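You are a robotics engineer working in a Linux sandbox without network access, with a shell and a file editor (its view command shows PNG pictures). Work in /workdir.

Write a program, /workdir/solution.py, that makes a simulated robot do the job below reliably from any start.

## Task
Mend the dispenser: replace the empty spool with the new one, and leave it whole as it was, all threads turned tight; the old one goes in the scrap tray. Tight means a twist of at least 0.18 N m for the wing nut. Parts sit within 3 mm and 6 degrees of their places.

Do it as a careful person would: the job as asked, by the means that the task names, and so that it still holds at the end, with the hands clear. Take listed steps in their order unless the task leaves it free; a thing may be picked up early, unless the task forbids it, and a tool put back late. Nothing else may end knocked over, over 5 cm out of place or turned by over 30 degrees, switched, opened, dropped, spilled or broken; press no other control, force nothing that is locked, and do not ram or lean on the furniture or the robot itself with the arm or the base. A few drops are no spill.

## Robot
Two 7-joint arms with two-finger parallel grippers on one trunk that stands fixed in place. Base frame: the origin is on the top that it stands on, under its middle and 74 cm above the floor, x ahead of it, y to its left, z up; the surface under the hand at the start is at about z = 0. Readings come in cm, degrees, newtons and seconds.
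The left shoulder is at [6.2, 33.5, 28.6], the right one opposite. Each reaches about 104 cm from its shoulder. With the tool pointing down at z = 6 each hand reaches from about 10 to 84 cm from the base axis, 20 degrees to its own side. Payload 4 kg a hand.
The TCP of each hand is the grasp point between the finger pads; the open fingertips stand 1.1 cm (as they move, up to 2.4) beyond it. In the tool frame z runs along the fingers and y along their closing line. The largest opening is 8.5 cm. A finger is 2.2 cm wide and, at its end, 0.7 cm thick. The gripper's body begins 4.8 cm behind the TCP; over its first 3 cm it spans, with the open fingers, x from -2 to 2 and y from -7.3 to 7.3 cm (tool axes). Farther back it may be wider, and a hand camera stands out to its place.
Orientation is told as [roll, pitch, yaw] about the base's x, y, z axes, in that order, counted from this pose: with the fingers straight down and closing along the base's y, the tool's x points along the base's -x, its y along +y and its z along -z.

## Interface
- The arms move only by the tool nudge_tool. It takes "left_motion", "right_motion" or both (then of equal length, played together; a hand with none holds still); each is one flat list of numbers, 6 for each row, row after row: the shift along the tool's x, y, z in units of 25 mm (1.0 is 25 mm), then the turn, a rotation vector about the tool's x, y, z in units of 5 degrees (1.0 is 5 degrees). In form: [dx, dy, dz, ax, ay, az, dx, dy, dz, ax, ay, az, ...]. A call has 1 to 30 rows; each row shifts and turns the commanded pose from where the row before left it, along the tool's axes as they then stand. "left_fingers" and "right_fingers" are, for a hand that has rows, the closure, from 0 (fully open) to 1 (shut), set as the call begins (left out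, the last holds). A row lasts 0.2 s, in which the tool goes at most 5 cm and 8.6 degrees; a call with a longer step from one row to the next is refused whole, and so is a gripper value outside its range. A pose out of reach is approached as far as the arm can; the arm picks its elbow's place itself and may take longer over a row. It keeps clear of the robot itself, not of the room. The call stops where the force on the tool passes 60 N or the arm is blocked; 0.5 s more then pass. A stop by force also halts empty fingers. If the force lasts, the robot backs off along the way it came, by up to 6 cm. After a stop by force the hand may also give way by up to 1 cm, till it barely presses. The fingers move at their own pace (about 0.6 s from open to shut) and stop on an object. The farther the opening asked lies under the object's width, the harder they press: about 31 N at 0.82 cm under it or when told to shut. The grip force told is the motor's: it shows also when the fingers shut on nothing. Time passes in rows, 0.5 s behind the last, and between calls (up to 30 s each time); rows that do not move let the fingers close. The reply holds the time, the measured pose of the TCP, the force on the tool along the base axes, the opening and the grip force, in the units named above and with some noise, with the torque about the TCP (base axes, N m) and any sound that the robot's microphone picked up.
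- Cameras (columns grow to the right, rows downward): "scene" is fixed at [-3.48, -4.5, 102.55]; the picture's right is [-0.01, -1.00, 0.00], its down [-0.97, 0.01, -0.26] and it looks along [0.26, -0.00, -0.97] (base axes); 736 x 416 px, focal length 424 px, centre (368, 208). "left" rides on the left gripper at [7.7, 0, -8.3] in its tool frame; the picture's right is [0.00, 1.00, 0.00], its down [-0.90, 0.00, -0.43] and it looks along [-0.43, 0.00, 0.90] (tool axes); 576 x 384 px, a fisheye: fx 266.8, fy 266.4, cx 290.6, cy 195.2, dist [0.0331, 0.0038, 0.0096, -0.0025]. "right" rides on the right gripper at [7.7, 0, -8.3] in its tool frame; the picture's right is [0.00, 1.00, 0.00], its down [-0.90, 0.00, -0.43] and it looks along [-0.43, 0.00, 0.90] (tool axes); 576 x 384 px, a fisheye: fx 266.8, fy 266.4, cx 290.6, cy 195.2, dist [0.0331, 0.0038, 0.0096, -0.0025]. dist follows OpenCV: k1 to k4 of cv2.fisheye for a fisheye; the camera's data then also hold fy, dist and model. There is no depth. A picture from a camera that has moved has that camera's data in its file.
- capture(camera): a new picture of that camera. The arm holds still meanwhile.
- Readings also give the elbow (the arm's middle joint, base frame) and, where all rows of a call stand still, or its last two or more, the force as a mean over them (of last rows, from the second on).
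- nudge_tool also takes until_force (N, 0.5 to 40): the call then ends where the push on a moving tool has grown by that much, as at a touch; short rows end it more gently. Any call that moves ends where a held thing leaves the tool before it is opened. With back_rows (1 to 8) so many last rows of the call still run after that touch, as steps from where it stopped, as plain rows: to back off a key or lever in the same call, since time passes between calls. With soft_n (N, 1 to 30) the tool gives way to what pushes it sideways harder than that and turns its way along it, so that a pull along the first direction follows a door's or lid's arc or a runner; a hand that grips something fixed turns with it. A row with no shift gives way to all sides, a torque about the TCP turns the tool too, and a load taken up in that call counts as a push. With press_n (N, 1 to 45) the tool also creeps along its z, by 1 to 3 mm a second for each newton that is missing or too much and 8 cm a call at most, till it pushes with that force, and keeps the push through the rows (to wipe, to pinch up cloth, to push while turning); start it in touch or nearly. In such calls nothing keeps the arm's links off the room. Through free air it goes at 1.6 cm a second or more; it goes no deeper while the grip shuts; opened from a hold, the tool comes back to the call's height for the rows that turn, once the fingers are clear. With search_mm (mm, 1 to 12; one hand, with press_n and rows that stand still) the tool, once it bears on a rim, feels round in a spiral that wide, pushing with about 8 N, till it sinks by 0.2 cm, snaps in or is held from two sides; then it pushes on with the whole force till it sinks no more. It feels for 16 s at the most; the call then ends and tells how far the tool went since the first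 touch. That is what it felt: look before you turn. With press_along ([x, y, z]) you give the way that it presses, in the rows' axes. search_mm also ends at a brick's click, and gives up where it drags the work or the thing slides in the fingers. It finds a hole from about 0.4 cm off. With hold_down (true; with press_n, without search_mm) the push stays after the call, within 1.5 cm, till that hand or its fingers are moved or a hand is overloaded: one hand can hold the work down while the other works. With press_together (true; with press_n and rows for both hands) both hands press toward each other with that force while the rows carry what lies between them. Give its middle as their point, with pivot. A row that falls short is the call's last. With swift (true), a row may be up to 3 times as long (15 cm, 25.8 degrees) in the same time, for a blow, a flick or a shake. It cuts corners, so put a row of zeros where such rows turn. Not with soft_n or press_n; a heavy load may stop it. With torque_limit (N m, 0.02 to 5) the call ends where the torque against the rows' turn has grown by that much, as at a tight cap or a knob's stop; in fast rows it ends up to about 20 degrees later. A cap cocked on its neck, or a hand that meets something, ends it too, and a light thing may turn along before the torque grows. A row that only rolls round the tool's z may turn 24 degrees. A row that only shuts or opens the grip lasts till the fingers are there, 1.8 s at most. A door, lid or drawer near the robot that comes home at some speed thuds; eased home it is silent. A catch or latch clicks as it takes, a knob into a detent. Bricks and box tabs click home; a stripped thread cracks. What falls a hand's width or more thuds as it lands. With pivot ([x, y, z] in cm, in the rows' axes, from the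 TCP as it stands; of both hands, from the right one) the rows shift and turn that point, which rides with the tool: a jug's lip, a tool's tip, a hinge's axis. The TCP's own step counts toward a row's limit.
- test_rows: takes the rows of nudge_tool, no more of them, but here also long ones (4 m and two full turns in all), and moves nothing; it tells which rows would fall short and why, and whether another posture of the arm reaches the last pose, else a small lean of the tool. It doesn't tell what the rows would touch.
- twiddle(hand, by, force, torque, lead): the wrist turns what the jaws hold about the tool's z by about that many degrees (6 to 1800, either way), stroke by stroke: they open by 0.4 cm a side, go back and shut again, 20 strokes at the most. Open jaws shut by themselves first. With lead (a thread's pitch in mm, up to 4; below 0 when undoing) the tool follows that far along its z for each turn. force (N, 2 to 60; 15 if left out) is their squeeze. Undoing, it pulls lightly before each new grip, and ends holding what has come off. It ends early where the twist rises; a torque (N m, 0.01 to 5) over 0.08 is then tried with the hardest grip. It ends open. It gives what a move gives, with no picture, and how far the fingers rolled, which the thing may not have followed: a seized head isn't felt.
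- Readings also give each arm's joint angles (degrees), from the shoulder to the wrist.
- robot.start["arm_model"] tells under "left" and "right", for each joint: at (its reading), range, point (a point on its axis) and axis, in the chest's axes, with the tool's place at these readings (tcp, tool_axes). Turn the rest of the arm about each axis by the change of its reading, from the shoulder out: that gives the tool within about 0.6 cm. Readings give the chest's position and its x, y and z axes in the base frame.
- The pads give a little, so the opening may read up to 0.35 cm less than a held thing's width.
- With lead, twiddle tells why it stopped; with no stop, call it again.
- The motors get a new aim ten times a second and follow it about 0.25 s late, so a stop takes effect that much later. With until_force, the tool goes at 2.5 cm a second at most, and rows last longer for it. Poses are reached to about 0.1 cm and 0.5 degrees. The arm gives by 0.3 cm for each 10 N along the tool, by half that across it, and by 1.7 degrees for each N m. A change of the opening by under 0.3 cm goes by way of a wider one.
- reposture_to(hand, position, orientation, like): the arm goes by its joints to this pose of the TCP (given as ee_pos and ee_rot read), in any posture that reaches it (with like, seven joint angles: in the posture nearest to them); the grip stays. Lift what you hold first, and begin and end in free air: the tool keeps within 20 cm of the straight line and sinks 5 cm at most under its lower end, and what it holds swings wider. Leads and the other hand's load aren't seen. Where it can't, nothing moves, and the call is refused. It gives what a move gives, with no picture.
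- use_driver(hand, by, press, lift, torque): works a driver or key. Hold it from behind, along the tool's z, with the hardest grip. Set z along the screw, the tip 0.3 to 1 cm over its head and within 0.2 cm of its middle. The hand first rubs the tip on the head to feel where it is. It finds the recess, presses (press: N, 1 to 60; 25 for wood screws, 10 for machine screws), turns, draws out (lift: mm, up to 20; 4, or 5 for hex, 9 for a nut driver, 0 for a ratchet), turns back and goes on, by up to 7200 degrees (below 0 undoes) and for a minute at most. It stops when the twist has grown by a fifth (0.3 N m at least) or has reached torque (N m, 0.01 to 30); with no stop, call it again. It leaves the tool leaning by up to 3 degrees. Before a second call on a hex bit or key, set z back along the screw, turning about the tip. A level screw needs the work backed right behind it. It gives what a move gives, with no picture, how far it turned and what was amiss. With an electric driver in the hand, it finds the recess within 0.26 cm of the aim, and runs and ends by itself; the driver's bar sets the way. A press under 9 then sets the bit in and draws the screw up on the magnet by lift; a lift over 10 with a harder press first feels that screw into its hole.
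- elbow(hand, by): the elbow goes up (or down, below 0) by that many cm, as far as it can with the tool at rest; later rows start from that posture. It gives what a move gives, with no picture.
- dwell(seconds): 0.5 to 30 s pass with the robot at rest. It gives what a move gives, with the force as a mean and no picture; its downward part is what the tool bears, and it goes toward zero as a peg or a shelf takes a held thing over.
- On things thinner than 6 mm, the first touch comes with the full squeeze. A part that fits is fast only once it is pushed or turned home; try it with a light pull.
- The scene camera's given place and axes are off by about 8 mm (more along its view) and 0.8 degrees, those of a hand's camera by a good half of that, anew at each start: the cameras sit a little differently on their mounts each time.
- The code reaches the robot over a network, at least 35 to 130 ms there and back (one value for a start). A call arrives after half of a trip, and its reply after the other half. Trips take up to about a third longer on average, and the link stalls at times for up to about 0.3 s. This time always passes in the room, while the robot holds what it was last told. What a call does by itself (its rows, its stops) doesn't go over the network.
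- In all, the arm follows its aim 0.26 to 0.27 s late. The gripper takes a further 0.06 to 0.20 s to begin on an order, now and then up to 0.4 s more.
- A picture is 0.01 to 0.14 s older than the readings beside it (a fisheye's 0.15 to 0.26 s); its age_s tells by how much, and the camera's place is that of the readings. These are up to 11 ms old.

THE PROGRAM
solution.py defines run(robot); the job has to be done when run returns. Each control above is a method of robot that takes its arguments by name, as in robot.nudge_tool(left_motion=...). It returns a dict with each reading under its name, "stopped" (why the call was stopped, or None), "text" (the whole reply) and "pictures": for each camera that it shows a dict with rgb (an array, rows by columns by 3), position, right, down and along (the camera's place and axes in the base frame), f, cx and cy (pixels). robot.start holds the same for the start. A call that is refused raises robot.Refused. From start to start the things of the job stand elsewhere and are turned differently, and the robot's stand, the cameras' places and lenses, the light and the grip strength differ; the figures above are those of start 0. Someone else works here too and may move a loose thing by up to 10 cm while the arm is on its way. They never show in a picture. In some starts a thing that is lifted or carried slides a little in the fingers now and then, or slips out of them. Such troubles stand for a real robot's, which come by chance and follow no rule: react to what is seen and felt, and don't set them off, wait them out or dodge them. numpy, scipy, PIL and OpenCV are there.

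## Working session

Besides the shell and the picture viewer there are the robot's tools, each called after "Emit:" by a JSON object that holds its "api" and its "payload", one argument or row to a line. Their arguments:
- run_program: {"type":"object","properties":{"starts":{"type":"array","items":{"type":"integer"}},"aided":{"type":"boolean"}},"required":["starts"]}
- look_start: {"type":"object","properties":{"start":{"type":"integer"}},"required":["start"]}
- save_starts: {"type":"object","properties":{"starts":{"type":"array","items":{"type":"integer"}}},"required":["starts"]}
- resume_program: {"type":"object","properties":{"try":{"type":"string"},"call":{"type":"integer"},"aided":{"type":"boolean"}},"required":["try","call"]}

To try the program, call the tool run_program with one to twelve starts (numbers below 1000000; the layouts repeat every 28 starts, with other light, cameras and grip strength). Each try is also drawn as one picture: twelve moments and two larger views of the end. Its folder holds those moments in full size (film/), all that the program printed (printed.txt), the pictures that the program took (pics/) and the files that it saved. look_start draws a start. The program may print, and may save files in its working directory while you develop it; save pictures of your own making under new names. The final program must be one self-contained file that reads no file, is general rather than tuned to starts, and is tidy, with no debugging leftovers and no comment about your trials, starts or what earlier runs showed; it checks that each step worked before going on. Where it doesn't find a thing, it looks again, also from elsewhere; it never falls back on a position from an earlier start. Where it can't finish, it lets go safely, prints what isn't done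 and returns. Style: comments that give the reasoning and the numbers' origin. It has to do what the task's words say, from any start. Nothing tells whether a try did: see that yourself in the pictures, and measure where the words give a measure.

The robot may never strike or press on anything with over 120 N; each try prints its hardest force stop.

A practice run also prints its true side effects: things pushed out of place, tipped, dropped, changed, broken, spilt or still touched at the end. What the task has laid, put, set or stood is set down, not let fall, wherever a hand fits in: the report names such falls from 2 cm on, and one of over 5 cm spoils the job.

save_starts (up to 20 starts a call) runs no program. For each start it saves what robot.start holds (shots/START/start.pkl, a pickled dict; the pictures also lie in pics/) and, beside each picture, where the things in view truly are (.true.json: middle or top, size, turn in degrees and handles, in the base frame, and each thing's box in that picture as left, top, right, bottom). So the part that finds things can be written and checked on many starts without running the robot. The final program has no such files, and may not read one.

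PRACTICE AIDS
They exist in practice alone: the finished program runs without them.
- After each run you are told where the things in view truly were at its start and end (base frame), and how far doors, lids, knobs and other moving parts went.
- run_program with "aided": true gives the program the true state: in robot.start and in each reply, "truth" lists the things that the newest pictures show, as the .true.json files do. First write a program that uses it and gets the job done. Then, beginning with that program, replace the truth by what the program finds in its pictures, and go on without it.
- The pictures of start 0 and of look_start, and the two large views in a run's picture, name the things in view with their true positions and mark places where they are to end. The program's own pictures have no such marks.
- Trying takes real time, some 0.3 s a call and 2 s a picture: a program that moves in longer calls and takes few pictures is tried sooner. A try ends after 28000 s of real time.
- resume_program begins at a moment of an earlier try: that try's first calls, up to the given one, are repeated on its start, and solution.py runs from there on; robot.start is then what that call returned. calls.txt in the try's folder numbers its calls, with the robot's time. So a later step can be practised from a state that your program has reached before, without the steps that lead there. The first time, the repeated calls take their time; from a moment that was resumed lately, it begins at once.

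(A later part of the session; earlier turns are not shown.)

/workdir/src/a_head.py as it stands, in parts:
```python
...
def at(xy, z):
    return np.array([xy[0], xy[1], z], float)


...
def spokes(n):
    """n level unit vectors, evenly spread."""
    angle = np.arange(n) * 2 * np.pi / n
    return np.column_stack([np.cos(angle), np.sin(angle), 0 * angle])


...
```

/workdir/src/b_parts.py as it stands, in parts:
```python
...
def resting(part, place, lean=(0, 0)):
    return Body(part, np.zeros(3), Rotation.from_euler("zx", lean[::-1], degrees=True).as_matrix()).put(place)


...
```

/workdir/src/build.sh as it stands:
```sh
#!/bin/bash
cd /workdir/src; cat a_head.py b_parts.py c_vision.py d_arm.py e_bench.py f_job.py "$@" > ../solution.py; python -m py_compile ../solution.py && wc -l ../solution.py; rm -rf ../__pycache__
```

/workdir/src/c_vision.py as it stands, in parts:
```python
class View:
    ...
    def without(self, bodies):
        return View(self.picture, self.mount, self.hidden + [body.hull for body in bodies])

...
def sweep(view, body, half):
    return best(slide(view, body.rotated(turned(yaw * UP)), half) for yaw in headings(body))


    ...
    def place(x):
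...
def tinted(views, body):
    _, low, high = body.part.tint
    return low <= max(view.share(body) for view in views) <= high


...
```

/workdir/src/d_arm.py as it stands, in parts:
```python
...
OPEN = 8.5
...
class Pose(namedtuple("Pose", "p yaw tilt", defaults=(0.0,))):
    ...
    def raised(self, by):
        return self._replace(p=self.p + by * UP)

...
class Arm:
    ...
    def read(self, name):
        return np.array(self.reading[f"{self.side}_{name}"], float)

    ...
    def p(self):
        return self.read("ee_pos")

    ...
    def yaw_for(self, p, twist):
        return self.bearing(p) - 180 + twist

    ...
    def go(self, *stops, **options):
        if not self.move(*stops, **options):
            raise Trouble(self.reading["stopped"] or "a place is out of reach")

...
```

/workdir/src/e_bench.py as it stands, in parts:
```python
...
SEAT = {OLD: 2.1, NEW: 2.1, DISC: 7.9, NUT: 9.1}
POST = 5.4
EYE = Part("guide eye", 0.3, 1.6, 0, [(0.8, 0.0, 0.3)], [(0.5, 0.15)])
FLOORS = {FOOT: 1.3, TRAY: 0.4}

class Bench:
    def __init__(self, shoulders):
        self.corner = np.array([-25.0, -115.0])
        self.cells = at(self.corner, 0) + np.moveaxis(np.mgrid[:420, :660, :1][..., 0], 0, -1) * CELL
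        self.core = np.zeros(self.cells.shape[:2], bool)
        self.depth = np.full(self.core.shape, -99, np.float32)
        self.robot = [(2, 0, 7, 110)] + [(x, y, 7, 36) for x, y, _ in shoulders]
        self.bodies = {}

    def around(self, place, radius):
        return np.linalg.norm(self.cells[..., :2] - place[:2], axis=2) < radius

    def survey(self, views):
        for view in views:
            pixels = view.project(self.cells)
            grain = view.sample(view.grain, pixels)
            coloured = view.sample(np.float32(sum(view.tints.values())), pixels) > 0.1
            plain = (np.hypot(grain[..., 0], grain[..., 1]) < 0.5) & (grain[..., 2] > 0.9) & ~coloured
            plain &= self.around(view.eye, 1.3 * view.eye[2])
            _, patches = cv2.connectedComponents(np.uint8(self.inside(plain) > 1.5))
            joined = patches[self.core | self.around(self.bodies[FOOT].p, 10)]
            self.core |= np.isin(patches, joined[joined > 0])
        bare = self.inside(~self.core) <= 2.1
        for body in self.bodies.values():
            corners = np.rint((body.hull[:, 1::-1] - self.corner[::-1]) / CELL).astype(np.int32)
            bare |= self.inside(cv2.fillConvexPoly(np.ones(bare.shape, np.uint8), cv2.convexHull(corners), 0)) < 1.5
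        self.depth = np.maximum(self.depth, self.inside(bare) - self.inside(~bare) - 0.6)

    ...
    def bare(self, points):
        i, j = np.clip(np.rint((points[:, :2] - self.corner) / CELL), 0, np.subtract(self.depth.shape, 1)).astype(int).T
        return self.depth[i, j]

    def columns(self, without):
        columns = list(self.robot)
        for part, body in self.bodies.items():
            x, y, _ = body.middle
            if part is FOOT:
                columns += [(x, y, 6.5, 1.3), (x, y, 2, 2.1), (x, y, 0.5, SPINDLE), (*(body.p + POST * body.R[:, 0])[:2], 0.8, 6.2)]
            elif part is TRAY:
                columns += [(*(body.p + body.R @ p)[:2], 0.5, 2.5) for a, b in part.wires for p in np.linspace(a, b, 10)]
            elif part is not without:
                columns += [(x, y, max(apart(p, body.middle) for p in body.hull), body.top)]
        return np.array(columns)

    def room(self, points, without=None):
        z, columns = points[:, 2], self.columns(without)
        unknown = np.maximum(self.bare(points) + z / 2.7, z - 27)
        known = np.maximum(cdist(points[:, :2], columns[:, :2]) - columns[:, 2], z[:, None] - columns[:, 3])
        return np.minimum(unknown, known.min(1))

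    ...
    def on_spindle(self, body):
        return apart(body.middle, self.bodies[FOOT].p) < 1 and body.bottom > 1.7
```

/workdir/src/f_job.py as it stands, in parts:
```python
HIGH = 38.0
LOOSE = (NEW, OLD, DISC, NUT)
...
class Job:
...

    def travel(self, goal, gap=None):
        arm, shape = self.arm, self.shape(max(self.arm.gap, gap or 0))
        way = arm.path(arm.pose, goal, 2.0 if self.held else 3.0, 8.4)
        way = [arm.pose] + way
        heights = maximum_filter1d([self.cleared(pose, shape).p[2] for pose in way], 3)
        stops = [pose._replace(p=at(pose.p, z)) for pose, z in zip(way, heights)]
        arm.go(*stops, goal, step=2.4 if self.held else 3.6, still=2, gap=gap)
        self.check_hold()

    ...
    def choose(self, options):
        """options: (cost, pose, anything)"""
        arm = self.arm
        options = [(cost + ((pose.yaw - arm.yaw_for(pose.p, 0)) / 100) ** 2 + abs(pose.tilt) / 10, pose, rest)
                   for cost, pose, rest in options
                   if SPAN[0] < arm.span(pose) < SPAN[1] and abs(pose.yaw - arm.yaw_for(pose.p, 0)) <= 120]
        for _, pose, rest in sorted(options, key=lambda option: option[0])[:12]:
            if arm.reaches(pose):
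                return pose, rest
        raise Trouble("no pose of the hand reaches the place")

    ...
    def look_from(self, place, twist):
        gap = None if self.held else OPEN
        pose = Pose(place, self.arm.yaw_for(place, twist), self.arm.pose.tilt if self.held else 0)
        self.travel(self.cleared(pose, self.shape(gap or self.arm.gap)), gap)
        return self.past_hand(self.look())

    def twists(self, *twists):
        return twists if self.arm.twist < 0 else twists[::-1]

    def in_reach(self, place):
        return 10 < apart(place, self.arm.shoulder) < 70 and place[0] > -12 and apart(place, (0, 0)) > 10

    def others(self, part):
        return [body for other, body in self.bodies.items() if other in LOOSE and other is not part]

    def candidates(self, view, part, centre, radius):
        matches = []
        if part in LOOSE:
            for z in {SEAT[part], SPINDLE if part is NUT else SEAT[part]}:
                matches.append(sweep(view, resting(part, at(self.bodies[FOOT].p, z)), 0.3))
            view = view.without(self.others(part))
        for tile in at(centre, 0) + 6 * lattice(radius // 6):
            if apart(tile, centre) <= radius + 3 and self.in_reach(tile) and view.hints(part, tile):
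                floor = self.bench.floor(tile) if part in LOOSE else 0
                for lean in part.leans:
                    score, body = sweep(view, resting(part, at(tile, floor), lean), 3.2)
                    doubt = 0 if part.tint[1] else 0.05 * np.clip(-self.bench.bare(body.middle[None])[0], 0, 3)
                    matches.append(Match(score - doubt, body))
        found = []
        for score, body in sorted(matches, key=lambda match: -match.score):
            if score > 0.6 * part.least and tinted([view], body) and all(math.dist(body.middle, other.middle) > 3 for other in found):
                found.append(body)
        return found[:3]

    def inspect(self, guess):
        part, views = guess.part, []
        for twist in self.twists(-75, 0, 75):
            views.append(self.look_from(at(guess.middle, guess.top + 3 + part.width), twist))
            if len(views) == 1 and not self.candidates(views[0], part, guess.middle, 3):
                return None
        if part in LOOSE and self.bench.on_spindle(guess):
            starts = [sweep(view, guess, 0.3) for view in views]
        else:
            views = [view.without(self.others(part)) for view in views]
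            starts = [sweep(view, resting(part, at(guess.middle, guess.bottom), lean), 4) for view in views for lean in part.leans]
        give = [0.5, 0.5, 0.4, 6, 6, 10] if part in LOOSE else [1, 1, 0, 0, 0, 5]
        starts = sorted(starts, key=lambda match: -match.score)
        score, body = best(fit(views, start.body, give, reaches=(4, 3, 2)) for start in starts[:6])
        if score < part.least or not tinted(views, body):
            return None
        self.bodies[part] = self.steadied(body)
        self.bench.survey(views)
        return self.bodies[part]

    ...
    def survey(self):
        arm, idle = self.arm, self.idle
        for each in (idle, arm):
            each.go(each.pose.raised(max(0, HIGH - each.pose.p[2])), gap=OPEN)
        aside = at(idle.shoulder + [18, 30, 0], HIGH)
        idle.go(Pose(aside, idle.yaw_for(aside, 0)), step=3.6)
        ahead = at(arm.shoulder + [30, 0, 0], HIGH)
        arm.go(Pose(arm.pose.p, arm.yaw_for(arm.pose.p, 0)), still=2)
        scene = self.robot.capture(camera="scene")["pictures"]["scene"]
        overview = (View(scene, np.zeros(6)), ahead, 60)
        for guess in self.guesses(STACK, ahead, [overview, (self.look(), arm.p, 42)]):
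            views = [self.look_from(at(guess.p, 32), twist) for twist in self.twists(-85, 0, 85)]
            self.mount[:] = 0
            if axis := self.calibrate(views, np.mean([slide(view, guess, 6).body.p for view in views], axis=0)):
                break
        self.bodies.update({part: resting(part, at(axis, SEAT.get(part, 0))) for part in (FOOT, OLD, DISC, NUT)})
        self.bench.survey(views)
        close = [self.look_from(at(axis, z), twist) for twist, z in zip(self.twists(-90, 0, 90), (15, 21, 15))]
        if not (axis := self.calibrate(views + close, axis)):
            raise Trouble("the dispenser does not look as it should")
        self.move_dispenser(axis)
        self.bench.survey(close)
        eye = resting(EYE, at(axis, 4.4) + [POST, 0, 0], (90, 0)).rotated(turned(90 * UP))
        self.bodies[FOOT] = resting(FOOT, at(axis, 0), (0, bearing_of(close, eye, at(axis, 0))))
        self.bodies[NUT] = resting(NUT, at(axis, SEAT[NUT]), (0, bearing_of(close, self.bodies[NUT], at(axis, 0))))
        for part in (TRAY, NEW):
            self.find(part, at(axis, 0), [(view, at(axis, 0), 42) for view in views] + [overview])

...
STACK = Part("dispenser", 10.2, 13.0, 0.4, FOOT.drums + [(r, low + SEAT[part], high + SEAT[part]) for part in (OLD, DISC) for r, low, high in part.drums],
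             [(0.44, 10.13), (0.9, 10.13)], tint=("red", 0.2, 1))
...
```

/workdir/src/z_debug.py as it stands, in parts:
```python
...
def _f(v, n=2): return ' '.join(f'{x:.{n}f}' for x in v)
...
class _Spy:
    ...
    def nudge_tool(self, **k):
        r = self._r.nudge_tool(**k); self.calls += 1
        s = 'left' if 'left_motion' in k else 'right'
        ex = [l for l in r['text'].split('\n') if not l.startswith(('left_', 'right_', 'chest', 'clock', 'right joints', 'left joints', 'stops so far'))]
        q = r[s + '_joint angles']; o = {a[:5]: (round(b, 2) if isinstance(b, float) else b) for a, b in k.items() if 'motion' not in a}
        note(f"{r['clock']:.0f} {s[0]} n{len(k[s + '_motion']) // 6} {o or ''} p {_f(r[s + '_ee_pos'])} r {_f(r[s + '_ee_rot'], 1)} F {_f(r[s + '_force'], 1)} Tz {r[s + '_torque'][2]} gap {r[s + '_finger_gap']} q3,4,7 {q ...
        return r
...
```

```bash
cd /workdir && python - <<'E'
s=open('src/f_job.py').read()
old=s[s.index("        for each in (idle, arm):"):s.index("        scene = ")]
s=s.replace(old,'''        arm.go(arm.pose.raised(max(0, HIGH - arm.pose.p[2])), gap=OPEN)
        arm.go(Pose(arm.pose.p, arm.yaw_for(arm.pose.p, 0)), still=2)
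        ahead = at(arm.shoulder + [28, 0, 0], HIGH)
''').replace("        arm, idle = self.arm, self.idle\n","        arm = self.arm\n")
s=s.replace('''    def travel(self, goal, gap=None):
''','''    def make_way(self, place):
        idle = self.idle
        y = min(place[1] + 38, idle.shoulder[1] + 30)
        if idle.p[1] < y - 4:
            across = max(y - idle.shoulder[1], -28)
            aside = at(idle.shoulder + [math.sqrt(35**2 - across**2), across, 0], HIGH)
            idle.go(idle.pose._replace(p=at(idle.p, HIGH)), Pose(aside, idle.yaw_for(aside, idle.twist)), step=3.6)

    def travel(self, goal, gap=None):
        self.make_way(goal.p)
''')
s=s.replace("place[0] > -12 and","-12 < place[0] < WALL - 12 and")
old=s[s.index("                for lean in part.leans:\n                    score, body"):s.index("        found = []")]
s=s.replace(old,"                matches += [sweep(view, resting(part, at(tile, floor), lean), 3.2) for lean in part.leans]\n")
s=s.replace('''            if score > 0.6 * part.least and tinted([view], body) and all(math.dist(body.middle, other.middle) > 3 for other in found):
''','''            likely = score > 0.6 * part.least and (part is STACK or self.bench.amid_table(body)) and tinted([view], body)
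            if likely and all(math.dist(body.middle, other.middle) > 3 for other in found):
''')
old=s[s.index("        part, views = guess.part, []"):s.index("        give = [0.5, 0.5, 0.4")]
s=s.replace(old,'''        part = guess.part
        views = [self.look_from(at(guess.middle, guess.top + 3 + part.width), twist) for twist in self.twists(-75, 0, 75)]
        if part in LOOSE and self.bench.on_spindle(guess):
            starts = [sweep(view, guess, 0.3) for view in views]
        else:
            views = [view.without(self.others(part)) for view in views]
            starts = [sweep(view, resting(part, at(guess.middle, guess.bottom), lean), 4) for view in views for lean in part.leans]
''')
open('src/f_job.py','w').write(s)
s=open('src/e_bench.py').read()
s=s.replace("POST = 5.4\n","POST = 5.4\nWALL = 62.0\n").replace("(x, y, 7, 36)","(x, y, 5.5, 36)")
s=s.replace("        for body in self.bodies.values():\n            corners","        for x, y, radius, _ in self.robot:\n            bare |= self.around(np.array([x, y]), radius + 2)\n        for body in self.bodies.values():\n            corners")
s=s.replace("return np.minimum(unknown, known.min(1))","return np.min([unknown, known.min(1), WALL - points[:, 0]], axis=0)")
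s=s.replace('''    def columns(''','''    def amid_table(self, body):
        return np.mean(self.bare(body.middle + (body.part.width / 2 + 4) * spokes(24)) > -0.7) > 0.3

    def columns(''')
open('src/e_bench.py','w').write(s)
s=open('src/z_debug.py').read()
s=s.replace('''q3,4,7 {q[2]:.0f} {q[3]:.0f} {q[6]:.0f}"''','''q7 {q[6]:.0f} el {_f(r[s + '_elbow'], 0)}"''')
open('src/z_debug.py','w').write(s)
E
src/build.sh z_debug.py
```

```text
1168 ../solution.py
```

Emit:
{"api": "run_program", "payload": {
  "starts": [0,26],
  "aided": true
}}

```text
start 0: the program ran to its end; ended at 702 s after 282 calls; force stops 0; side effects: full spool is still touched; picture: runs/020_start0/film.png
truly, at the start (base frame, cm): dispenser foot middle [26.6, -6.3, 4.9], turned -65.0 degrees; spool middle [12.0, -19.1, 2.9], turned -33.0 degrees; brake disc middle [26.6, -6.3, 8.5], turned -65.0 degrees; wing nut middle [26.6, -6.3, 10.2], turned -65.0 degrees; empty spool middle [26.6, -6.3, 5.0], turned -65.0 degrees; scrap tray top [28.5, 17.0, 0.4], turned -90.0 degrees; leaflet middle [51.1, -11.2, 13.3], turned -79.0 degrees; scrap tray middle [28.5, 17.0, 1.3], turned -90.0 degrees; strap buckle middle [28.0, 34.5, 0.7], turned -30.0 degrees
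truly, at the end (base frame, cm): dispenser foot middle [26.5, -6.3, 4.9], turned -65.0 degrees; spool middle [26.3, -6.6, 27.1], turned -28.0 degrees; brake disc middle [9.9, 13.7, 0.6], turned -42.0 degrees; wing nut middle [31.7, -21.5, 1.1], turned 23.0 degrees; empty spool middle [28.7, 17.2, 3.3], turned -51.0 degrees; scrap tray top [28.5, 17.0, 0.4], turned -90.0 degrees; leaflet middle [51.1, -11.2, 13.3], turned -79.0 degrees; case lid middle [41.5, 58.0, 2.5], turned -88.0 degrees; scrap tray middle [28.5, 17.0, 1.3], turned -90.0 degrees; sample case middle [25.5, 58.0, 1.1], turned -90.0 degrees; two-hole stopper middle [34.5, 41.5, 0.7], turned -55.0 degrees; ball stopper middle [21.5, 41.0, 1.1], turned -90.0 degrees; strap buckle middle [28.0, 34.5, 0.7], turned -30.0 degrees; stock carton middle [60.5, 60.0, 5.0], turned -93.0 degrees; wheel stopper middle [21.5, 74.5, 0.7], turned 60.0 degrees
wing nut: the fingers missed the hub of the wing nut
wing nut: the fingers missed the hub of the wing nut
wing nut: the fingers missed the hub of the wing nut
wing nut: the fingers missed the hub of the wing nut
wing nut: the fingers missed the hub of the wing nut
new spool: the new spool does not go down the spindle
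new spool: the new spool does not go down the spindle
new spool: the new spool does not go down the spindle
new spool: the new spool does not go down the spindle
new spool: the new spool does not go down the spindle
new spool: the new spool does not go down the spindle
Stopped: gave up on the new spool. Not done: put the new spool on; put the brake disc back; screw the wing nut on and tighten it

start 26: the program ran to its end; ended at 455 s after 166 calls; force stops 0; side effects: sample buckle tipped; sample buckle was pushed out of place; picture: runs/020_start26/film.png
truly, at the start (base frame, cm): dispenser foot middle [28.9, -56.7, 4.9], turned -55.0 degrees; spool middle [11.5, -74.0, 2.9], turned 124.0 degrees; brake disc middle [28.9, -56.7, 8.5], turned -55.0 degrees; wing nut middle [28.9, -56.7, 10.2], turned -55.0 degrees; empty spool middle [28.9, -56.7, 5.0], turned -55.0 degrees; scrap tray top [28.5, -38.0, 0.4], turned -90.0 degrees; case lid middle [41.5, 3.0, 2.5], turned -88.0 degrees; stock carton middle [60.5, 5.0, 5.0], turned -93.0 degrees; two-hole stopper middle [34.5, -13.5, 0.7], turned -55.0 degrees; sample case middle [25.5, 3.0, 1.1], turned -90.0 degrees; strap buckle middle [28.0, -20.5, 0.7], turned -30.0 degrees; ball stopper middle [21.5, -14.0, 1.1], turned -90.0 degrees
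truly, at the end (base frame, cm): dispenser foot middle [28.9, -56.7, 4.9], turned -55.0 degrees; spool middle [11.5, -74.0, 2.9], turned 124.0 degrees; brake disc middle [28.9, -56.7, 8.5], turned -55.0 degrees; wing nut middle [28.9, -56.7, 10.2], turned -55.0 degrees; empty spool middle [28.9, -56.7, 5.0], turned -55.0 degrees; scrap tray top [27.1, -37.5, 0.4], turned -97.0 degrees; scrap tray middle [27.1, -37.5, 1.3], turned -97.0 degrees; leaflet middle [50.8, -50.4, 13.3], turned -88.0 degrees; strap buckle middle [13.1, -59.4, 1.6], turned 137.0 degrees; case lid middle [41.5, 3.0, 2.5], turned -88.0 degrees; ball stopper middle [21.5, -14.0, 1.1], turned -90.0 degrees; stock carton middle [59.5, 32.0, 6.0], turned -88.0 degrees; two-hole stopper middle [34.5, -13.5, 0.7], turned -55.0 degrees; wheel stopper middle [21.5, 19.5, 0.7], turned 60.0 degrees; stock carton middle [60.5, 5.0, 5.0], turned -93.0 degrees; sample case middle [25.5, 3.0, 1.1], turned -90.0 degrees
wing nut: the fingers missed the hub of the wing nut
wing nut: the fingers missed the wing nut
wing nut: a place is out of reach
wing nut: a place is out of reach
wing nut: the fingers missed the hub of the wing nut
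wing nut: the fingers met something on the way down to the wing nut
Stopped: gave up on the wing nut. Not done: take the wing nut off; take the brake disc off; put the empty spool in the scrap tray; put the new spool on; put the brake disc back; screw the wing nut on and tighten it
```

```bash
cd /workdir && grep -n "" runs/020_start0/log.txt | sed -n '42,110p' | cut -c1-200
```

```text
42:  < candidates v1 new spool [26.5 -6.3 0.0] 42 = (<new spool 12.04 -19.34 2.90 h0 l0 err 0.04 -0.24 tz 2.9 ty -33.0 tt 0>, <new spool 45.60 -10.85 2.90 h0 l0 err 33.60 8.25 tz 2.9 ty -33.0 tt 0>) [
43:  > inspect <new spool 12.04 -19.34 2.90 h0 l0 err 0.04 -0.24 tz 2.9 ty -33.0 tt 0>
44:   55 r n18 {'right': 0.0} p 12.08 -19.20 18.26 r 0.1 0.2 171.1 F -0.3 0.7 0.1 Tz 0.02 gap 8.53 q7 -52 el -6 -36 69 
45:   pic 10 
46:   58 r n13 {'right': 0.0} p 12.08 -19.25 18.30 r -0.1 -0.1 -114.2 F -0.1 0.0 0.1 Tz -0.01 gap 8.53 q7 13 el -2 -39 70 
47:   pic 11 
48:   62 r n13 {'right': 0.0} p 11.99 -19.23 18.28 r 0.1 0.0 -39.0 F -0.1 0.3 -0.4 Tz 0.02 gap 8.53 q7 81 el 1 -40 70 
49:   pic 12 
50:   fit (v10, v11, v12) 0.82<new spool 11.94 -19.10 2.89 h5 l0 err -0.06 0.00 tz 2.9 ty -33.0 tt 0> share 0.06 
51:   fit (v10, v11, v12) 0.82<new spool 11.94 -19.10 2.89 h5 l0 err -0.06 0.00 tz 2.9 ty -33.0 tt 0> share 0.06 
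52:   fit (v10, v11, v12) 0.82<new spool 11.94 -19.10 2.89 h5 l0 err -0.06 0.00 tz 2.9 ty -33.0 tt 0> share 0.06 
53:   fit (v10, v11, v12) 0.35<new spool 12.02 -19.38 2.95 h123 l93 err 0.02 -0.28 tz 2.9 ty -33.0 tt 0> share 0.06 
54:   fit (v10, v11, v12) 0.34<new spool 11.89 -19.46 2.89 h86 l91 err -0.11 -0.36 tz 2.9 ty -33.0 tt 0> share 0.06 
55:   fit (v10, v11, v12) 0.33<new spool 11.65 -19.17 2.99 h8 l88 err -0.35 -0.07 tz 2.9 ty -33.0 tt 0> share 0.05 
56:  < inspect = <new spool 11.94 -19.10 2.90 h5 l0 err -0.06 0.00 tz 2.9 ty -33.0 tt 0> [2.6s]
57: < find = <new spool 11.94 -19.10 2.90 h5 l0 err -0.06 0.00 tz 2.9 ty -33.0 tt 0> [3.3s]
58:> shift wing nut method
59: > pick wing nut
60:  < choose generator = (P[26.5 -6.3 11.8 y-154 t0], (6.00, True, False)) [0.6s]
61:  70 r n18 {'right': 0.29} p 26.46 -6.19 14.76 r 0.0 0.1 -154.2 F -0.4 0.1 0.6 Tz 0.01 gap 6.02 q7 -29 el 14 -24 69 
62:  pic 13 
63:    fit (v13) 0.69<dispenser 26.52 -6.28 0.75 h24 l0 err -0.08 0.02 tz 4.9 ty -65.0 tt 0> share 0.56 
64:   < recheck v13 <dispenser 26.53 -6.27 0.75 h24 l0 err -0.07 0.03 tz 4.9 ty -65.0 tt 0> = <dispenser 26.52 -6.28 0.75 h24 l0 err -0.08 0.02 tz 4.9 ty -65.0 tt 0> [0.1s]
65:  < check_dispenser v13 = True [0.1s]
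66:   fit (v13) 0.50<wing nut 26.53 -6.30 10.20 h115 l0 err -0.07 -0.00 tz 10.2 ty -65.0 tt 0> share 0.00 
67:  < recheck v13 <wing nut 26.53 -6.27 10.20 h116 l0 err -0.07 0.03 tz 10.2 ty -65.0 tt 0> = <wing nut 26.53 -6.30 10.20 h115 l0 err -0.07 -0.00 tz 10.2 ty -65.0 tt 0> [0.1s]
68:  71 r n1  p 26.46 -6.19 14.76 r 0.0 0.1 -154.2 F 0.0 -1.1 -0.7 Tz -0.03 gap 6.02 q7 -29 el 14 -24 69 
69:  72 r n2  p 26.57 -6.31 14.67 r 0.0 0.1 -154.2 F 1.4 -0.8 0.1 Tz -0.01 gap 6.02 q7 -28 el 14 -24 69 
70:  75 r n12 {'until': 6} p 26.51 -6.23 11.78 r 0.0 0.1 -154.2 F 0.6 -0.5 -0.6 Tz 0.04 gap 6.02 q7 -29 el 16 -22 68 
71:  77 r n3 {'right': 1.0} p 26.53 -6.26 11.81 r 0.0 0.1 -154.2 F 0.1 -0.1 0.4 Tz -0.01 gap 4.35 q7 -29 el 16 -22 68 
72:  > unscrew 9.10
73:   81 r n16  p 26.58 -6.28 11.85 r 0.0 -0.1 -27.7 F -0.5 -2.7 0.7 Tz -0.02 gap 4.35 q7 75 el 23 -26 66 N(26.6 -6.3 10.2 y62 t0)
74:   82 r n3 {'right': 0.34} p 26.63 -6.18 11.89 r 0.0 -0.1 -27.6 F 0.4 -0.6 0.4 Tz 0.02 gap 5.65 q7 75 el 23 -26 66 
75:   86 r n15  p 26.67 -6.22 11.90 r -0.3 0.0 152.2 F 0.1 -0.7 -0.5 Tz -0.04 gap 5.65 q7 -74 el 14 -20 68 
76:   87 r n2  p 26.58 -6.26 11.89 r -0.3 0.0 152.3 F 0.7 -0.6 -1.0 Tz 0.03 gap 5.65 q7 -74 el 14 -20 68 
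77:   89 r n3 {'right': 1.0} p 26.53 -6.27 11.93 r -0.3 0.2 152.2 F -0.3 0.6 -0.6 Tz 0.01 gap 4.36 q7 -74 el 14 -20 68 
78:  ! unscrew Trouble('the fingers missed the hub of the wing nut')
79: ! pick Trouble('the fingers missed the hub of the wing nut')
80: > recover wing nut
81:  90 r n3 {'right': 0.3} p 26.54 -6.26 11.93 r 0.3 0.0 152.2 F -0.5 0.7 -0.5 Tz 0.0 gap 5.91 q7 -74 el 14 -20 68 
82:  91 r n2  p 26.44 -6.14 17.05 r 0.2 0.0 152.2 F -0.1 0.0 -0.1 Tz 0.01 gap 5.91 q7 -76 el 12 -24 69 
83: > pick wing nut
84:  > find wing nut [26.5 -6.3 0.0]
85:   93 r n5 {'right': 0.0} p 26.53 -6.22 18.01 r 0.2 0.0 147.4 F 0.7 0.2 0.4 Tz 0.0 gap 8.54 q7 -81 el 11 -25 69 
86:   pic 14 
87:   < candidates v14 wing nut [26.5 -6.3 18.0] 24.00 = (<wing nut 26.53 -6.27 10.20 h60 l0 err -0.07 0.03 tz 10.2 ty 62.0 tt 0>, <wing nut 22.66 -8.19 2.21 h150 l90 err -3.94 -1.89 tz 10.2 ty 62.0 t
88:   > inspect <wing nut 26.53 -6.27 10.20 h60 l0 err -0.07 0.03 tz 10.2 ty 62.0 tt 0>
89:    118 r n6 {'right': 0.0} p 26.52 -6.27 16.07 r 0.3 0.0 157.3 F 0.2 0.1 0.1 Tz -0.01 gap 8.54 q7 -71 el 12 -23 69 
90:    pic 15 
91:    122 r n13 {'right': 0.0} p 26.54 -6.30 16.02 r 0.0 -0.2 -127.4 F 0.9 0.4 -0.7 Tz 0.02 gap 8.54 q7 -2 el 14 -24 69 
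92:    pic 16 
93:    125 r n13 {'right': 0.0} p 26.55 -6.26 16.06 r -0.3 -0.1 -52.5 F 0.3 0.1 0.2 Tz 0.05 gap 8.54 q7 66 el 16 -26 69 
94:    pic 17 
95:    fit (v15, v16, v17) 0.50<wing nut 26.55 -6.29 10.27 h62 l1 err -0.05 0.01 tz 10.2 ty 62.0 tt 0> share 0.00 
96:    fit (v15, v16, v17) 0.50<wing nut 26.55 -6.28 10.27 h62 l1 err -0.05 0.02 tz 10.2 ty 62.0 tt 0> share 0.00 
97:    fit (v15, v16, v17) 0.50<wing nut 26.55 -6.28 10.27 h62 l1 err -0.05 0.02 tz 10.2 ty 62.0 tt 0> share 0.00 
98:   < inspect = <wing nut 26.55 -6.28 10.27 h62 l0 err -0.05 0.02 tz 10.2 ty 62.0 tt 0> [1.1s]
99:  < find = <wing nut 26.55 -6.28 10.27 h62 l0 err -0.05 0.02 tz 10.2 ty 62.0 tt 0> [25.8s]
100:  < choose generator = (P[26.6 -6.3 11.8 y-208 t0], (6.00, True, False)) [0.9s]
101:  133 r n23 {'right': 0.29} p 26.53 -6.32 14.76 r 0.5 -0.3 152.7 F -0.5 -0.4 -0.4 Tz 0.0 gap 6.06 q7 -73 el 12 -22 68 
102:  pic 18 
103:    fit (v18) 0.70<dispenser 26.52 -6.29 0.75 h24 l0 err -0.08 0.01 tz 4.9 ty -65.0 tt 0> share 0.57 
104:   < recheck v18 <dispenser 26.53 -6.27 0.75 h24 l0 err -0.07 0.03 tz 4.9 ty -65.0 tt 0> = <dispenser 26.52 -6.29 0.75 h24 l0 err -0.08 0.01 tz 4.9 ty -65.0 tt 0> [0.1s]
105:  < check_dispenser v18 = True [0.1s]
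106:   fit (v18) 0.56<wing nut 26.53 -6.31 10.27 h63 l0 err -0.07 -0.01 tz 10.2 ty 62.0 tt 0> share 0.00 
107:  < recheck v18 <wing nut 26.55 -6.28 10.27 h62 l0 err -0.05 0.02 tz 10.2 ty 62.0 tt 0> = <wing nut 26.53 -6.31 10.27 h63 l0 err -0.07 -0.01 tz 10.2 ty 62.0 tt 0> [0.1s]
108:  134 r n1  p 26.54 -6.32 14.77 r 0.5 -0.3 152.7 F -0.4 -0.3 -0.3 Tz 0.02 gap 6.06 q7 -73 el 12 -22 68 
109:  138 r n12 {'until': 6} p 26.47 -6.32 11.76 r 0.5 -0.3 152.7 F 0.5 0.4 -0.6 Tz 0.04 gap 6.06 q7 -72 el 14 -20 68 
110:  139 r n3 {'right': 1.0} p 26.53 -6.25 11.83 r 0.3 -0.3 152.5 F -0.4 3.4 0.1 Tz 0.0 gap 4.36 q7 -72 el 14 -20 68 
```

```bash
cd /workdir && grep -n "" runs/020_start26/log.txt | grep -v " r n[0-9]* .*gap 8.5\| pic \|  fit (v.*, v" | cut -c1-220 | sed -n '14,110p'
```

```text
55:  < inspect = <new spool 11.51 -73.95 2.90 h1 l0 err 0.01 0.05 tz 2.9 ty 124.0 tt 0> [4.3s]
56: < find = <new spool 11.51 -73.95 2.90 h1 l0 err 0.01 0.05 tz 2.9 ty 124.0 tt 0> [5.1s]
57:> shift wing nut method
58: > pick wing nut
59:  < choose generator = (P[28.8 -56.7 11.8 y-146 t0], (6.00, True, False)) [0.8s]
60:  64 r n14 {'right': 0.29} p 28.92 -56.71 14.61 r 0.0 -0.1 -146.1 F -0.7 -0.4 0.1 Tz 0.0 gap 5.99 q7 45 el 5 -53 66 
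62:    fit (v13) 0.75<dispenser 28.85 -56.63 0.75 h36 l0 err -0.05 0.07 tz 4.9 ty -55.0 tt 0> share 0.50 
63:   < recheck v13 <dispenser 28.85 -56.66 0.75 h36 l0 err -0.05 0.04 tz 4.9 ty -55.0 tt 0> = <dispenser 28.85 -56.63 0.75 h36 l0 err -0.05 0.07 tz 4.9 ty -55.0 tt 0> [0.1s]
64:  < check_dispenser v13 = True [0.1s]
65:   fit (v13) 0.51<wing nut 28.85 -56.65 10.20 h124 l0 err -0.05 0.05 tz 10.2 ty -55.0 tt 0> share 0.00 
66:  < recheck v13 <wing nut 28.85 -56.66 10.20 h124 l0 err -0.05 0.04 tz 10.2 ty -55.0 tt 0> = <wing nut 28.85 -56.65 10.20 h124 l0 err -0.05 0.05 tz 10.2 ty -55.0 tt 0> [0.1s]
67:  65 r n1  p 28.92 -56.72 14.61 r 0.0 -0.1 -146.1 F 0.0 0.4 0.3 Tz 0.01 gap 5.99 q7 45 el 5 -53 66 
68:  66 r n2  p 28.92 -56.72 14.61 r 0.0 -0.1 -146.1 F 0.0 -0.5 0.1 Tz -0.03 gap 5.99 q7 45 el 5 -53 66 
69:  66 r n2  p 28.85 -56.66 14.73 r 0.0 -0.1 -146.1 F 0.0 0.2 0.5 Tz -0.04 gap 5.99 q7 45 el 5 -52 66 
70:  70 r n12 {'until': 6} p 28.86 -56.58 11.78 r 0.0 -0.1 -146.1 F -0.4 -0.3 -0.2 Tz 0.0 gap 5.99 q7 41 el 7 -54 65 
71:  71 r n3 {'right': 1.0} p 28.89 -56.63 11.83 r 0.1 0.0 -146.1 F 1.9 -2.5 0.5 Tz 0.05 gap 4.39 q7 41 el 7 -54 65 
72:  > unscrew 9.10
73:   73 r n3 {'right': 0.34} p 28.82 -56.58 11.83 r 0.1 0.0 -146.1 F -0.4 0.4 0.1 Tz 0.02 gap 5.62 q7 41 el 7 -54 65 
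74:   76 r n15  p 28.84 -56.56 12.00 r -0.2 -0.3 33.7 F -0.5 0.4 -0.1 Tz 0.02 gap 5.62 q7 -102 el 15 -44 68 
75:   77 r n2  p 28.84 -56.57 11.99 r -0.2 -0.3 34.0 F 0.6 0.4 0.0 Tz 0.03 gap 5.62 q7 -102 el 15 -45 68 
76:   78 r n2  p 28.78 -56.65 11.87 r -0.2 -0.3 34.0 F 0.6 0.4 0.3 Tz 0.01 gap 5.62 q7 -102 el 14 -44 68 
77:   80 r n3 {'right': 1.0} p 28.84 -56.68 11.88 r 0.1 -0.1 34.0 F 0.1 0.4 0.1 Tz 0.02 gap 4.41 q7 -102 el 15 -45 68 
78:  ! unscrew Trouble('the fingers missed the hub of the wing nut')
79: ! pick Trouble('the fingers missed the hub of the wing nut')
80: > recover wing nut
81:  81 r n3 {'right': 0.29} p 28.84 -56.67 11.88 r 0.1 -0.1 34.0 F 0.7 -0.7 0.8 Tz 0.02 gap 6.04 q7 -102 el 15 -45 68 
82:  82 r n2  p 28.89 -56.70 16.85 r -0.1 -0.2 34.0 F -0.8 0.4 -0.4 Tz 0.02 gap 6.04 q7 -102 el 12 -41 69 
83: > pick wing nut
84:  > find wing nut [28.8 -56.7 0.0]
87:   < candidates v14 wing nut [28.8 -56.7 18.0] 24.00 = (<wing nut 27.36 -52.90 2.21 h60 l90 err -1.54 3.80 tz 10.2 ty -55.0 tt 0>, <wing nut 30.88 -41.59 1.50 h120 l0 err 1.98 15.11 tz 10.2 ty -55.0 tt 0>, <wing nut 3
88:   > inspect <wing nut 27.36 -52.90 2.21 h60 l90 err -1.54 3.80 tz 10.2 ty -55.0 tt 0>
101:   > inspect <wing nut 30.88 -41.59 1.50 h120 l0 err 1.98 15.11 tz 10.2 ty -55.0 tt 0>
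114:   < inspect = <wing nut 34.29 -43.36 0.94 h-124 l89 err 5.39 13.34 tz 10.2 ty -55.0 tt 0> [11.0s]
115:  < find = <wing nut 34.29 -43.36 0.94 h-124 l89 err 5.39 13.34 tz 10.2 ty -55.0 tt 0> [34.0s]
116:  < choose generator = (P[33.9 -43.1 2.4 y-198 t0], (5.80, True, False)) [0.4s]
117:  138 r n14 {'right': 0.32} p 33.96 -43.12 5.27 r 0.2 -0.1 161.6 F 0.7 0.4 0.1 Tz -0.03 gap 5.85 q7 -31 el 22 -46 65 
119:   fit (v21) 0.21<wing nut 33.41 -44.17 0.94 h178 l89 err 4.51 12.53 tz 10.2 ty -55.0 tt 0> share 0.00 
120:  < recheck v21 <wing nut 34.29 -43.36 0.94 h-124 l89 err 5.39 13.34 tz 10.2 ty -55.0 tt 0> = <wing nut 33.41 -44.17 0.94 h178 l89 err 4.51 12.53 tz 10.2 ty -55.0 tt 0> [0.4s]
121:  < choose generator = (P[33.6 -43.2 2.6 y-287 t-30], (5.82, True, False)) [0.4s]
122:  142 r n16 {'right': 0.32} p 33.60 -43.20 5.59 r -0.4 30.2 73.2 F -0.9 0.0 0.0 Tz -0.01 gap 5.85 q7 -113 el 29 -17 60 
124:   fit (v22) 0.30<wing nut 34.59 -43.84 0.94 h-122 l89 err 5.69 12.86 tz 10.2 ty -55.0 tt 0> share 0.00 
125:  < recheck v22 <wing nut 33.41 -44.17 0.94 h178 l89 err 4.51 12.53 tz 10.2 ty -55.0 tt 0> = <wing nut 34.59 -43.84 0.94 h-122 l89 err 5.69 12.86 tz 10.2 ty -55.0 tt 0> [0.3s]
126:  < choose generator = (P[34.2 -43.6 2.4 y-227 t0], (5.82, True, False)) [0.5s]
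127:  146 r n12 {'right': 0.32} p 34.24 -43.65 5.22 r 0.2 0.2 132.8 F -0.2 -0.1 0.9 Tz 0.0 gap 5.85 q7 -46 el 23 -44 65 
129:   fit (v23) 0.23<wing nut 33.83 -43.49 0.94 h-157 l89 err 4.93 13.21 tz 10.2 ty -55.0 tt 0> share 0.00 
130:  < recheck v23 <wing nut 34.59 -43.84 0.94 h-122 l89 err 5.69 12.86 tz 10.2 ty -55.0 tt 0> = <wing nut 33.83 -43.49 0.94 h-157 l89 err 4.93 13.21 tz 10.2 ty -55.0 tt 0> [0.2s]
131:  < choose generator = (P[33.7 -42.5 2.6 y-277 t-30], (5.68, True, False)) [0.4s]
132:  150 r n11 {'right': 0.33} p 33.77 -42.57 5.62 r -0.2 30.4 82.7 F 0.0 0.0 -0.6 Tz 0.01 gap 5.72 q7 -110 el 27 -15 60 
134:   fit (v24) 0.30<wing nut 34.67 -43.64 0.94 h-117 l89 err 5.77 13.06 tz 10.2 ty -55.0 tt 0> share 0.00 
135:  < recheck v24 <wing nut 33.83 -43.49 0.94 h-157 l89 err 4.93 13.21 tz 10.2 ty -55.0 tt 0> = <wing nut 34.67 -43.64 0.94 h-117 l89 err 5.77 13.06 tz 10.2 ty -55.0 tt 0> [0.3s]
136:  151 r n1  p 33.77 -42.57 5.62 r -0.2 30.4 82.7 F -0.2 -0.2 0.1 Tz 0.0 gap 5.72 q7 -110 el 27 -15 60 
137:  154 r n12 {'until': 6} p 33.84 -42.57 2.61 r -0.1 30.4 82.8 F 1.3 -0.3 1.8 Tz 0.0 gap 5.72 q7 -110 el 30 -14 57 T(28.5 -38.0 1.2 y-90 t0)
138:  157 r n3 {'right': 1.0} p 33.82 -42.51 3.00 r 0.7 30.4 83.5 F 1.5 0.3 13.7 Tz 0.04 gap 0.49 q7 -109 el 30 -14 57 T(27.7 -37.5 1.2 y-97 t0)
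139: ! pick Trouble('the fingers missed the wing nut')
140: > recover wing nut
141:  159 r n3 {'right': 0.34} p 33.77 -42.60 2.68 r -0.9 30.3 82.7 F -0.4 -0.1 0.2 Tz -0.02 gap 5.59 q7 -110 el 30 -14 57 T(26.6 -37.3 1.2 y-98 t0)
142:  160 r n2  p 33.73 -42.59 7.67 r -0.9 30.1 82.7 F 0.0 -0.3 -0.2 Tz 0.05 gap 5.59 q7 -108 el 25 -15 62 T(26.6 -37.3 1.3 y-98 t0)
143: > pick wing nut
144:  > find wing nut [33.8 -42.5 0.0]
147:   < candidates v25 wing nut [33.8 -42.5 18.0] 24.00 = (<wing nut 26.37 -18.80 0.73 h60 l122 err -2.53 37.90 tz 10.2 ty -55.0 tt 0>, <wing nut 21.33 -28.29 0.73 h0 l122 err -7.57 28.41 tz 10.2 ty -55.0 tt 0>, <wing n
148:   > inspect <wing nut 26.37 -18.80 0.73 h60 l122 err -2.53 37.90 tz 10.2 ty -55.0 tt 0>
149:    194 l n7  p 38.10 19.34 38.01 r -0.1 0.1 19.9 F -1.0 0.0 0.4 Tz -0.01 gap 8.48 q7 139 el 9 31 71 
162:   < inspect = <wing nut 26.24 -19.80 0.76 h60 l92 err -2.66 36.90 tz 10.2 ty -55.0 tt 0> [10.8s]
163:  < find = <wing nut 26.24 -19.80 0.76 h60 l92 err -2.66 36.90 tz 10.2 ty -55.0 tt 0> [48.1s]
164:  < choose generator = (P[27.1 -20.3 2.5 y-209 t30], (5.88, True, False)) [0.5s]
165:  220 r n21 {'right': 0.31} p 27.09 -20.37 4.97 r -0.5 -29.5 150.8 F 0.9 0.0 -0.3 Tz -0.01 gap 5.91 q7 -20 el 32 -32 62 
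167:   fit (v29) 0.28<wing nut 27.54 -20.75 0.76 h168 l92 err -1.36 35.95 tz 10.2 ty -55.0 tt 0> share 0.94 
168:  < recheck v29 <wing nut 26.24 -19.80 0.76 h60 l92 err -2.66 36.90 tz 10.2 ty -55.0 tt 0> = <wing nut 27.54 -20.75 0.76 h168 l92 err -1.36 35.95 tz 10.2 ty -55.0 tt 0> [0.3s]
169:  < choose generator = (P[27.7 -19.8 2.5 y-101 t30], (5.88, True, False)) [0.6s]
170:  226 r n17 {'right': 0.31} p 27.69 -19.86 5.01 r 0.5 -29.8 -101.9 F -0.3 -0.7 0.2 Tz -0.01 gap 5.91 q7 1 el 28 -17 61 
172:   fit (v30) 0.29<wing nut 27.09 -20.44 0.76 h58 l92 err -1.81 36.26 tz 10.2 ty -55.0 tt 0> share 1.00 
173:  < recheck v30 <wing nut 27.54 -20.75 0.76 h168 l92 err -1.36 35.95 tz 10.2 ty -55.0 tt 0> = <wing nut 27.09 -20.44 0.76 h58 l92 err -1.81 36.26 tz 10.2 ty -55.0 tt 0> [0.3s]
174:  227 r n1  p 27.70 -19.86 5.02 r 0.5 -29.8 -101.9 F -0.2 1.0 -0.5 Tz -0.01 gap 5.91 q7 1 el 28 -17 60 
175:  228 r n2  p 27.74 -19.78 5.28 r 0.5 -29.8 -101.9 F 0.4 -0.8 0.0 Tz -0.01 gap 5.91 q7 2 el 28 -17 61 
176:  231 r n12 {'until': 6} p 27.82 -19.78 2.22 r 0.5 -29.8 -101.9 F -0.4 0.3 -1.3 Tz 0.01 gap 5.91 q7 -1 el 29 -15 59 
177:  232 r n3 {'right': 1.0} p 27.81 -19.81 2.34 r 0.4 -29.9 -101.8 F -0.3 0.3 2.8 Tz -0.02 gap 5.55 q7 -0 el 29 -15 59 
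178:  233 r n2  p 27.81 -19.76 4.37 r 0.5 -29.8 -101.9 F 1.0 0.5 0.3 Tz 0.01 gap 5.55 q7 1 el 28 -16 60 
179: < pick = False [50.2s]
180: > park
181:  > set_down [13.1 -59.4 0.0]
182:   < choose generator = (P[14.2 -58.3 2.2 y-315 t-58], None) [0.3s]
183:   241 r n30  p 19.91 -55.44 23.77 r -0.9 45.1 74.7 F 0.3 -0.7 0.7 Tz -0.04 gap 5.55 q7 -117 el 9 -21 69 
184:   244 r n14  p 13.98 -58.33 4.77 r -0.5 57.6 44.4 F 0.3 -0.2 -0.8 Tz -0.01 gap 5.55 q7 -126 el 43 -19 42 
185:   246 r n14 {'until': 4} p 14.06 -58.30 3.04 r -0.5 57.6 44.3 F 0.9 0.2 0.3 Tz 0.01 gap 5.55 q7 -126 el 44 -19 40  stopped in row 6 : the force on the tool changed by as much as was asked
186:   247 r n3 {'right': 0.16} p 14.06 -58.30 3.03 r -0.5 57.6 44.3 F -0.3 0.3 -0.2 Tz 0.04 gap 7.26 q7 -126 el 44 -19 40 
187:   248 r n3  p 14.04 -58.31 6.43 r -0.6 57.5 44.3 F -1.0 -0.5 0.6 Tz -0.01 gap 7.26 q7 -123 el 42 -19 44 
188: > pick wing nut
189:  > find wing nut [13.0 -59.4 2.0]
191:  ! find Trouble('a place is out of reach')
192: ! pick Trouble('a place is out of reach')
193: > recover wing nut
196: > pick wing nut
197:  > find wing nut [13.3 -59.1 0.0]
199:  ! find Trouble('a place is out of reach')
200: ! pick Trouble('a place is out of reach')
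201: > recover wing nut
204: > pick wing nut
```

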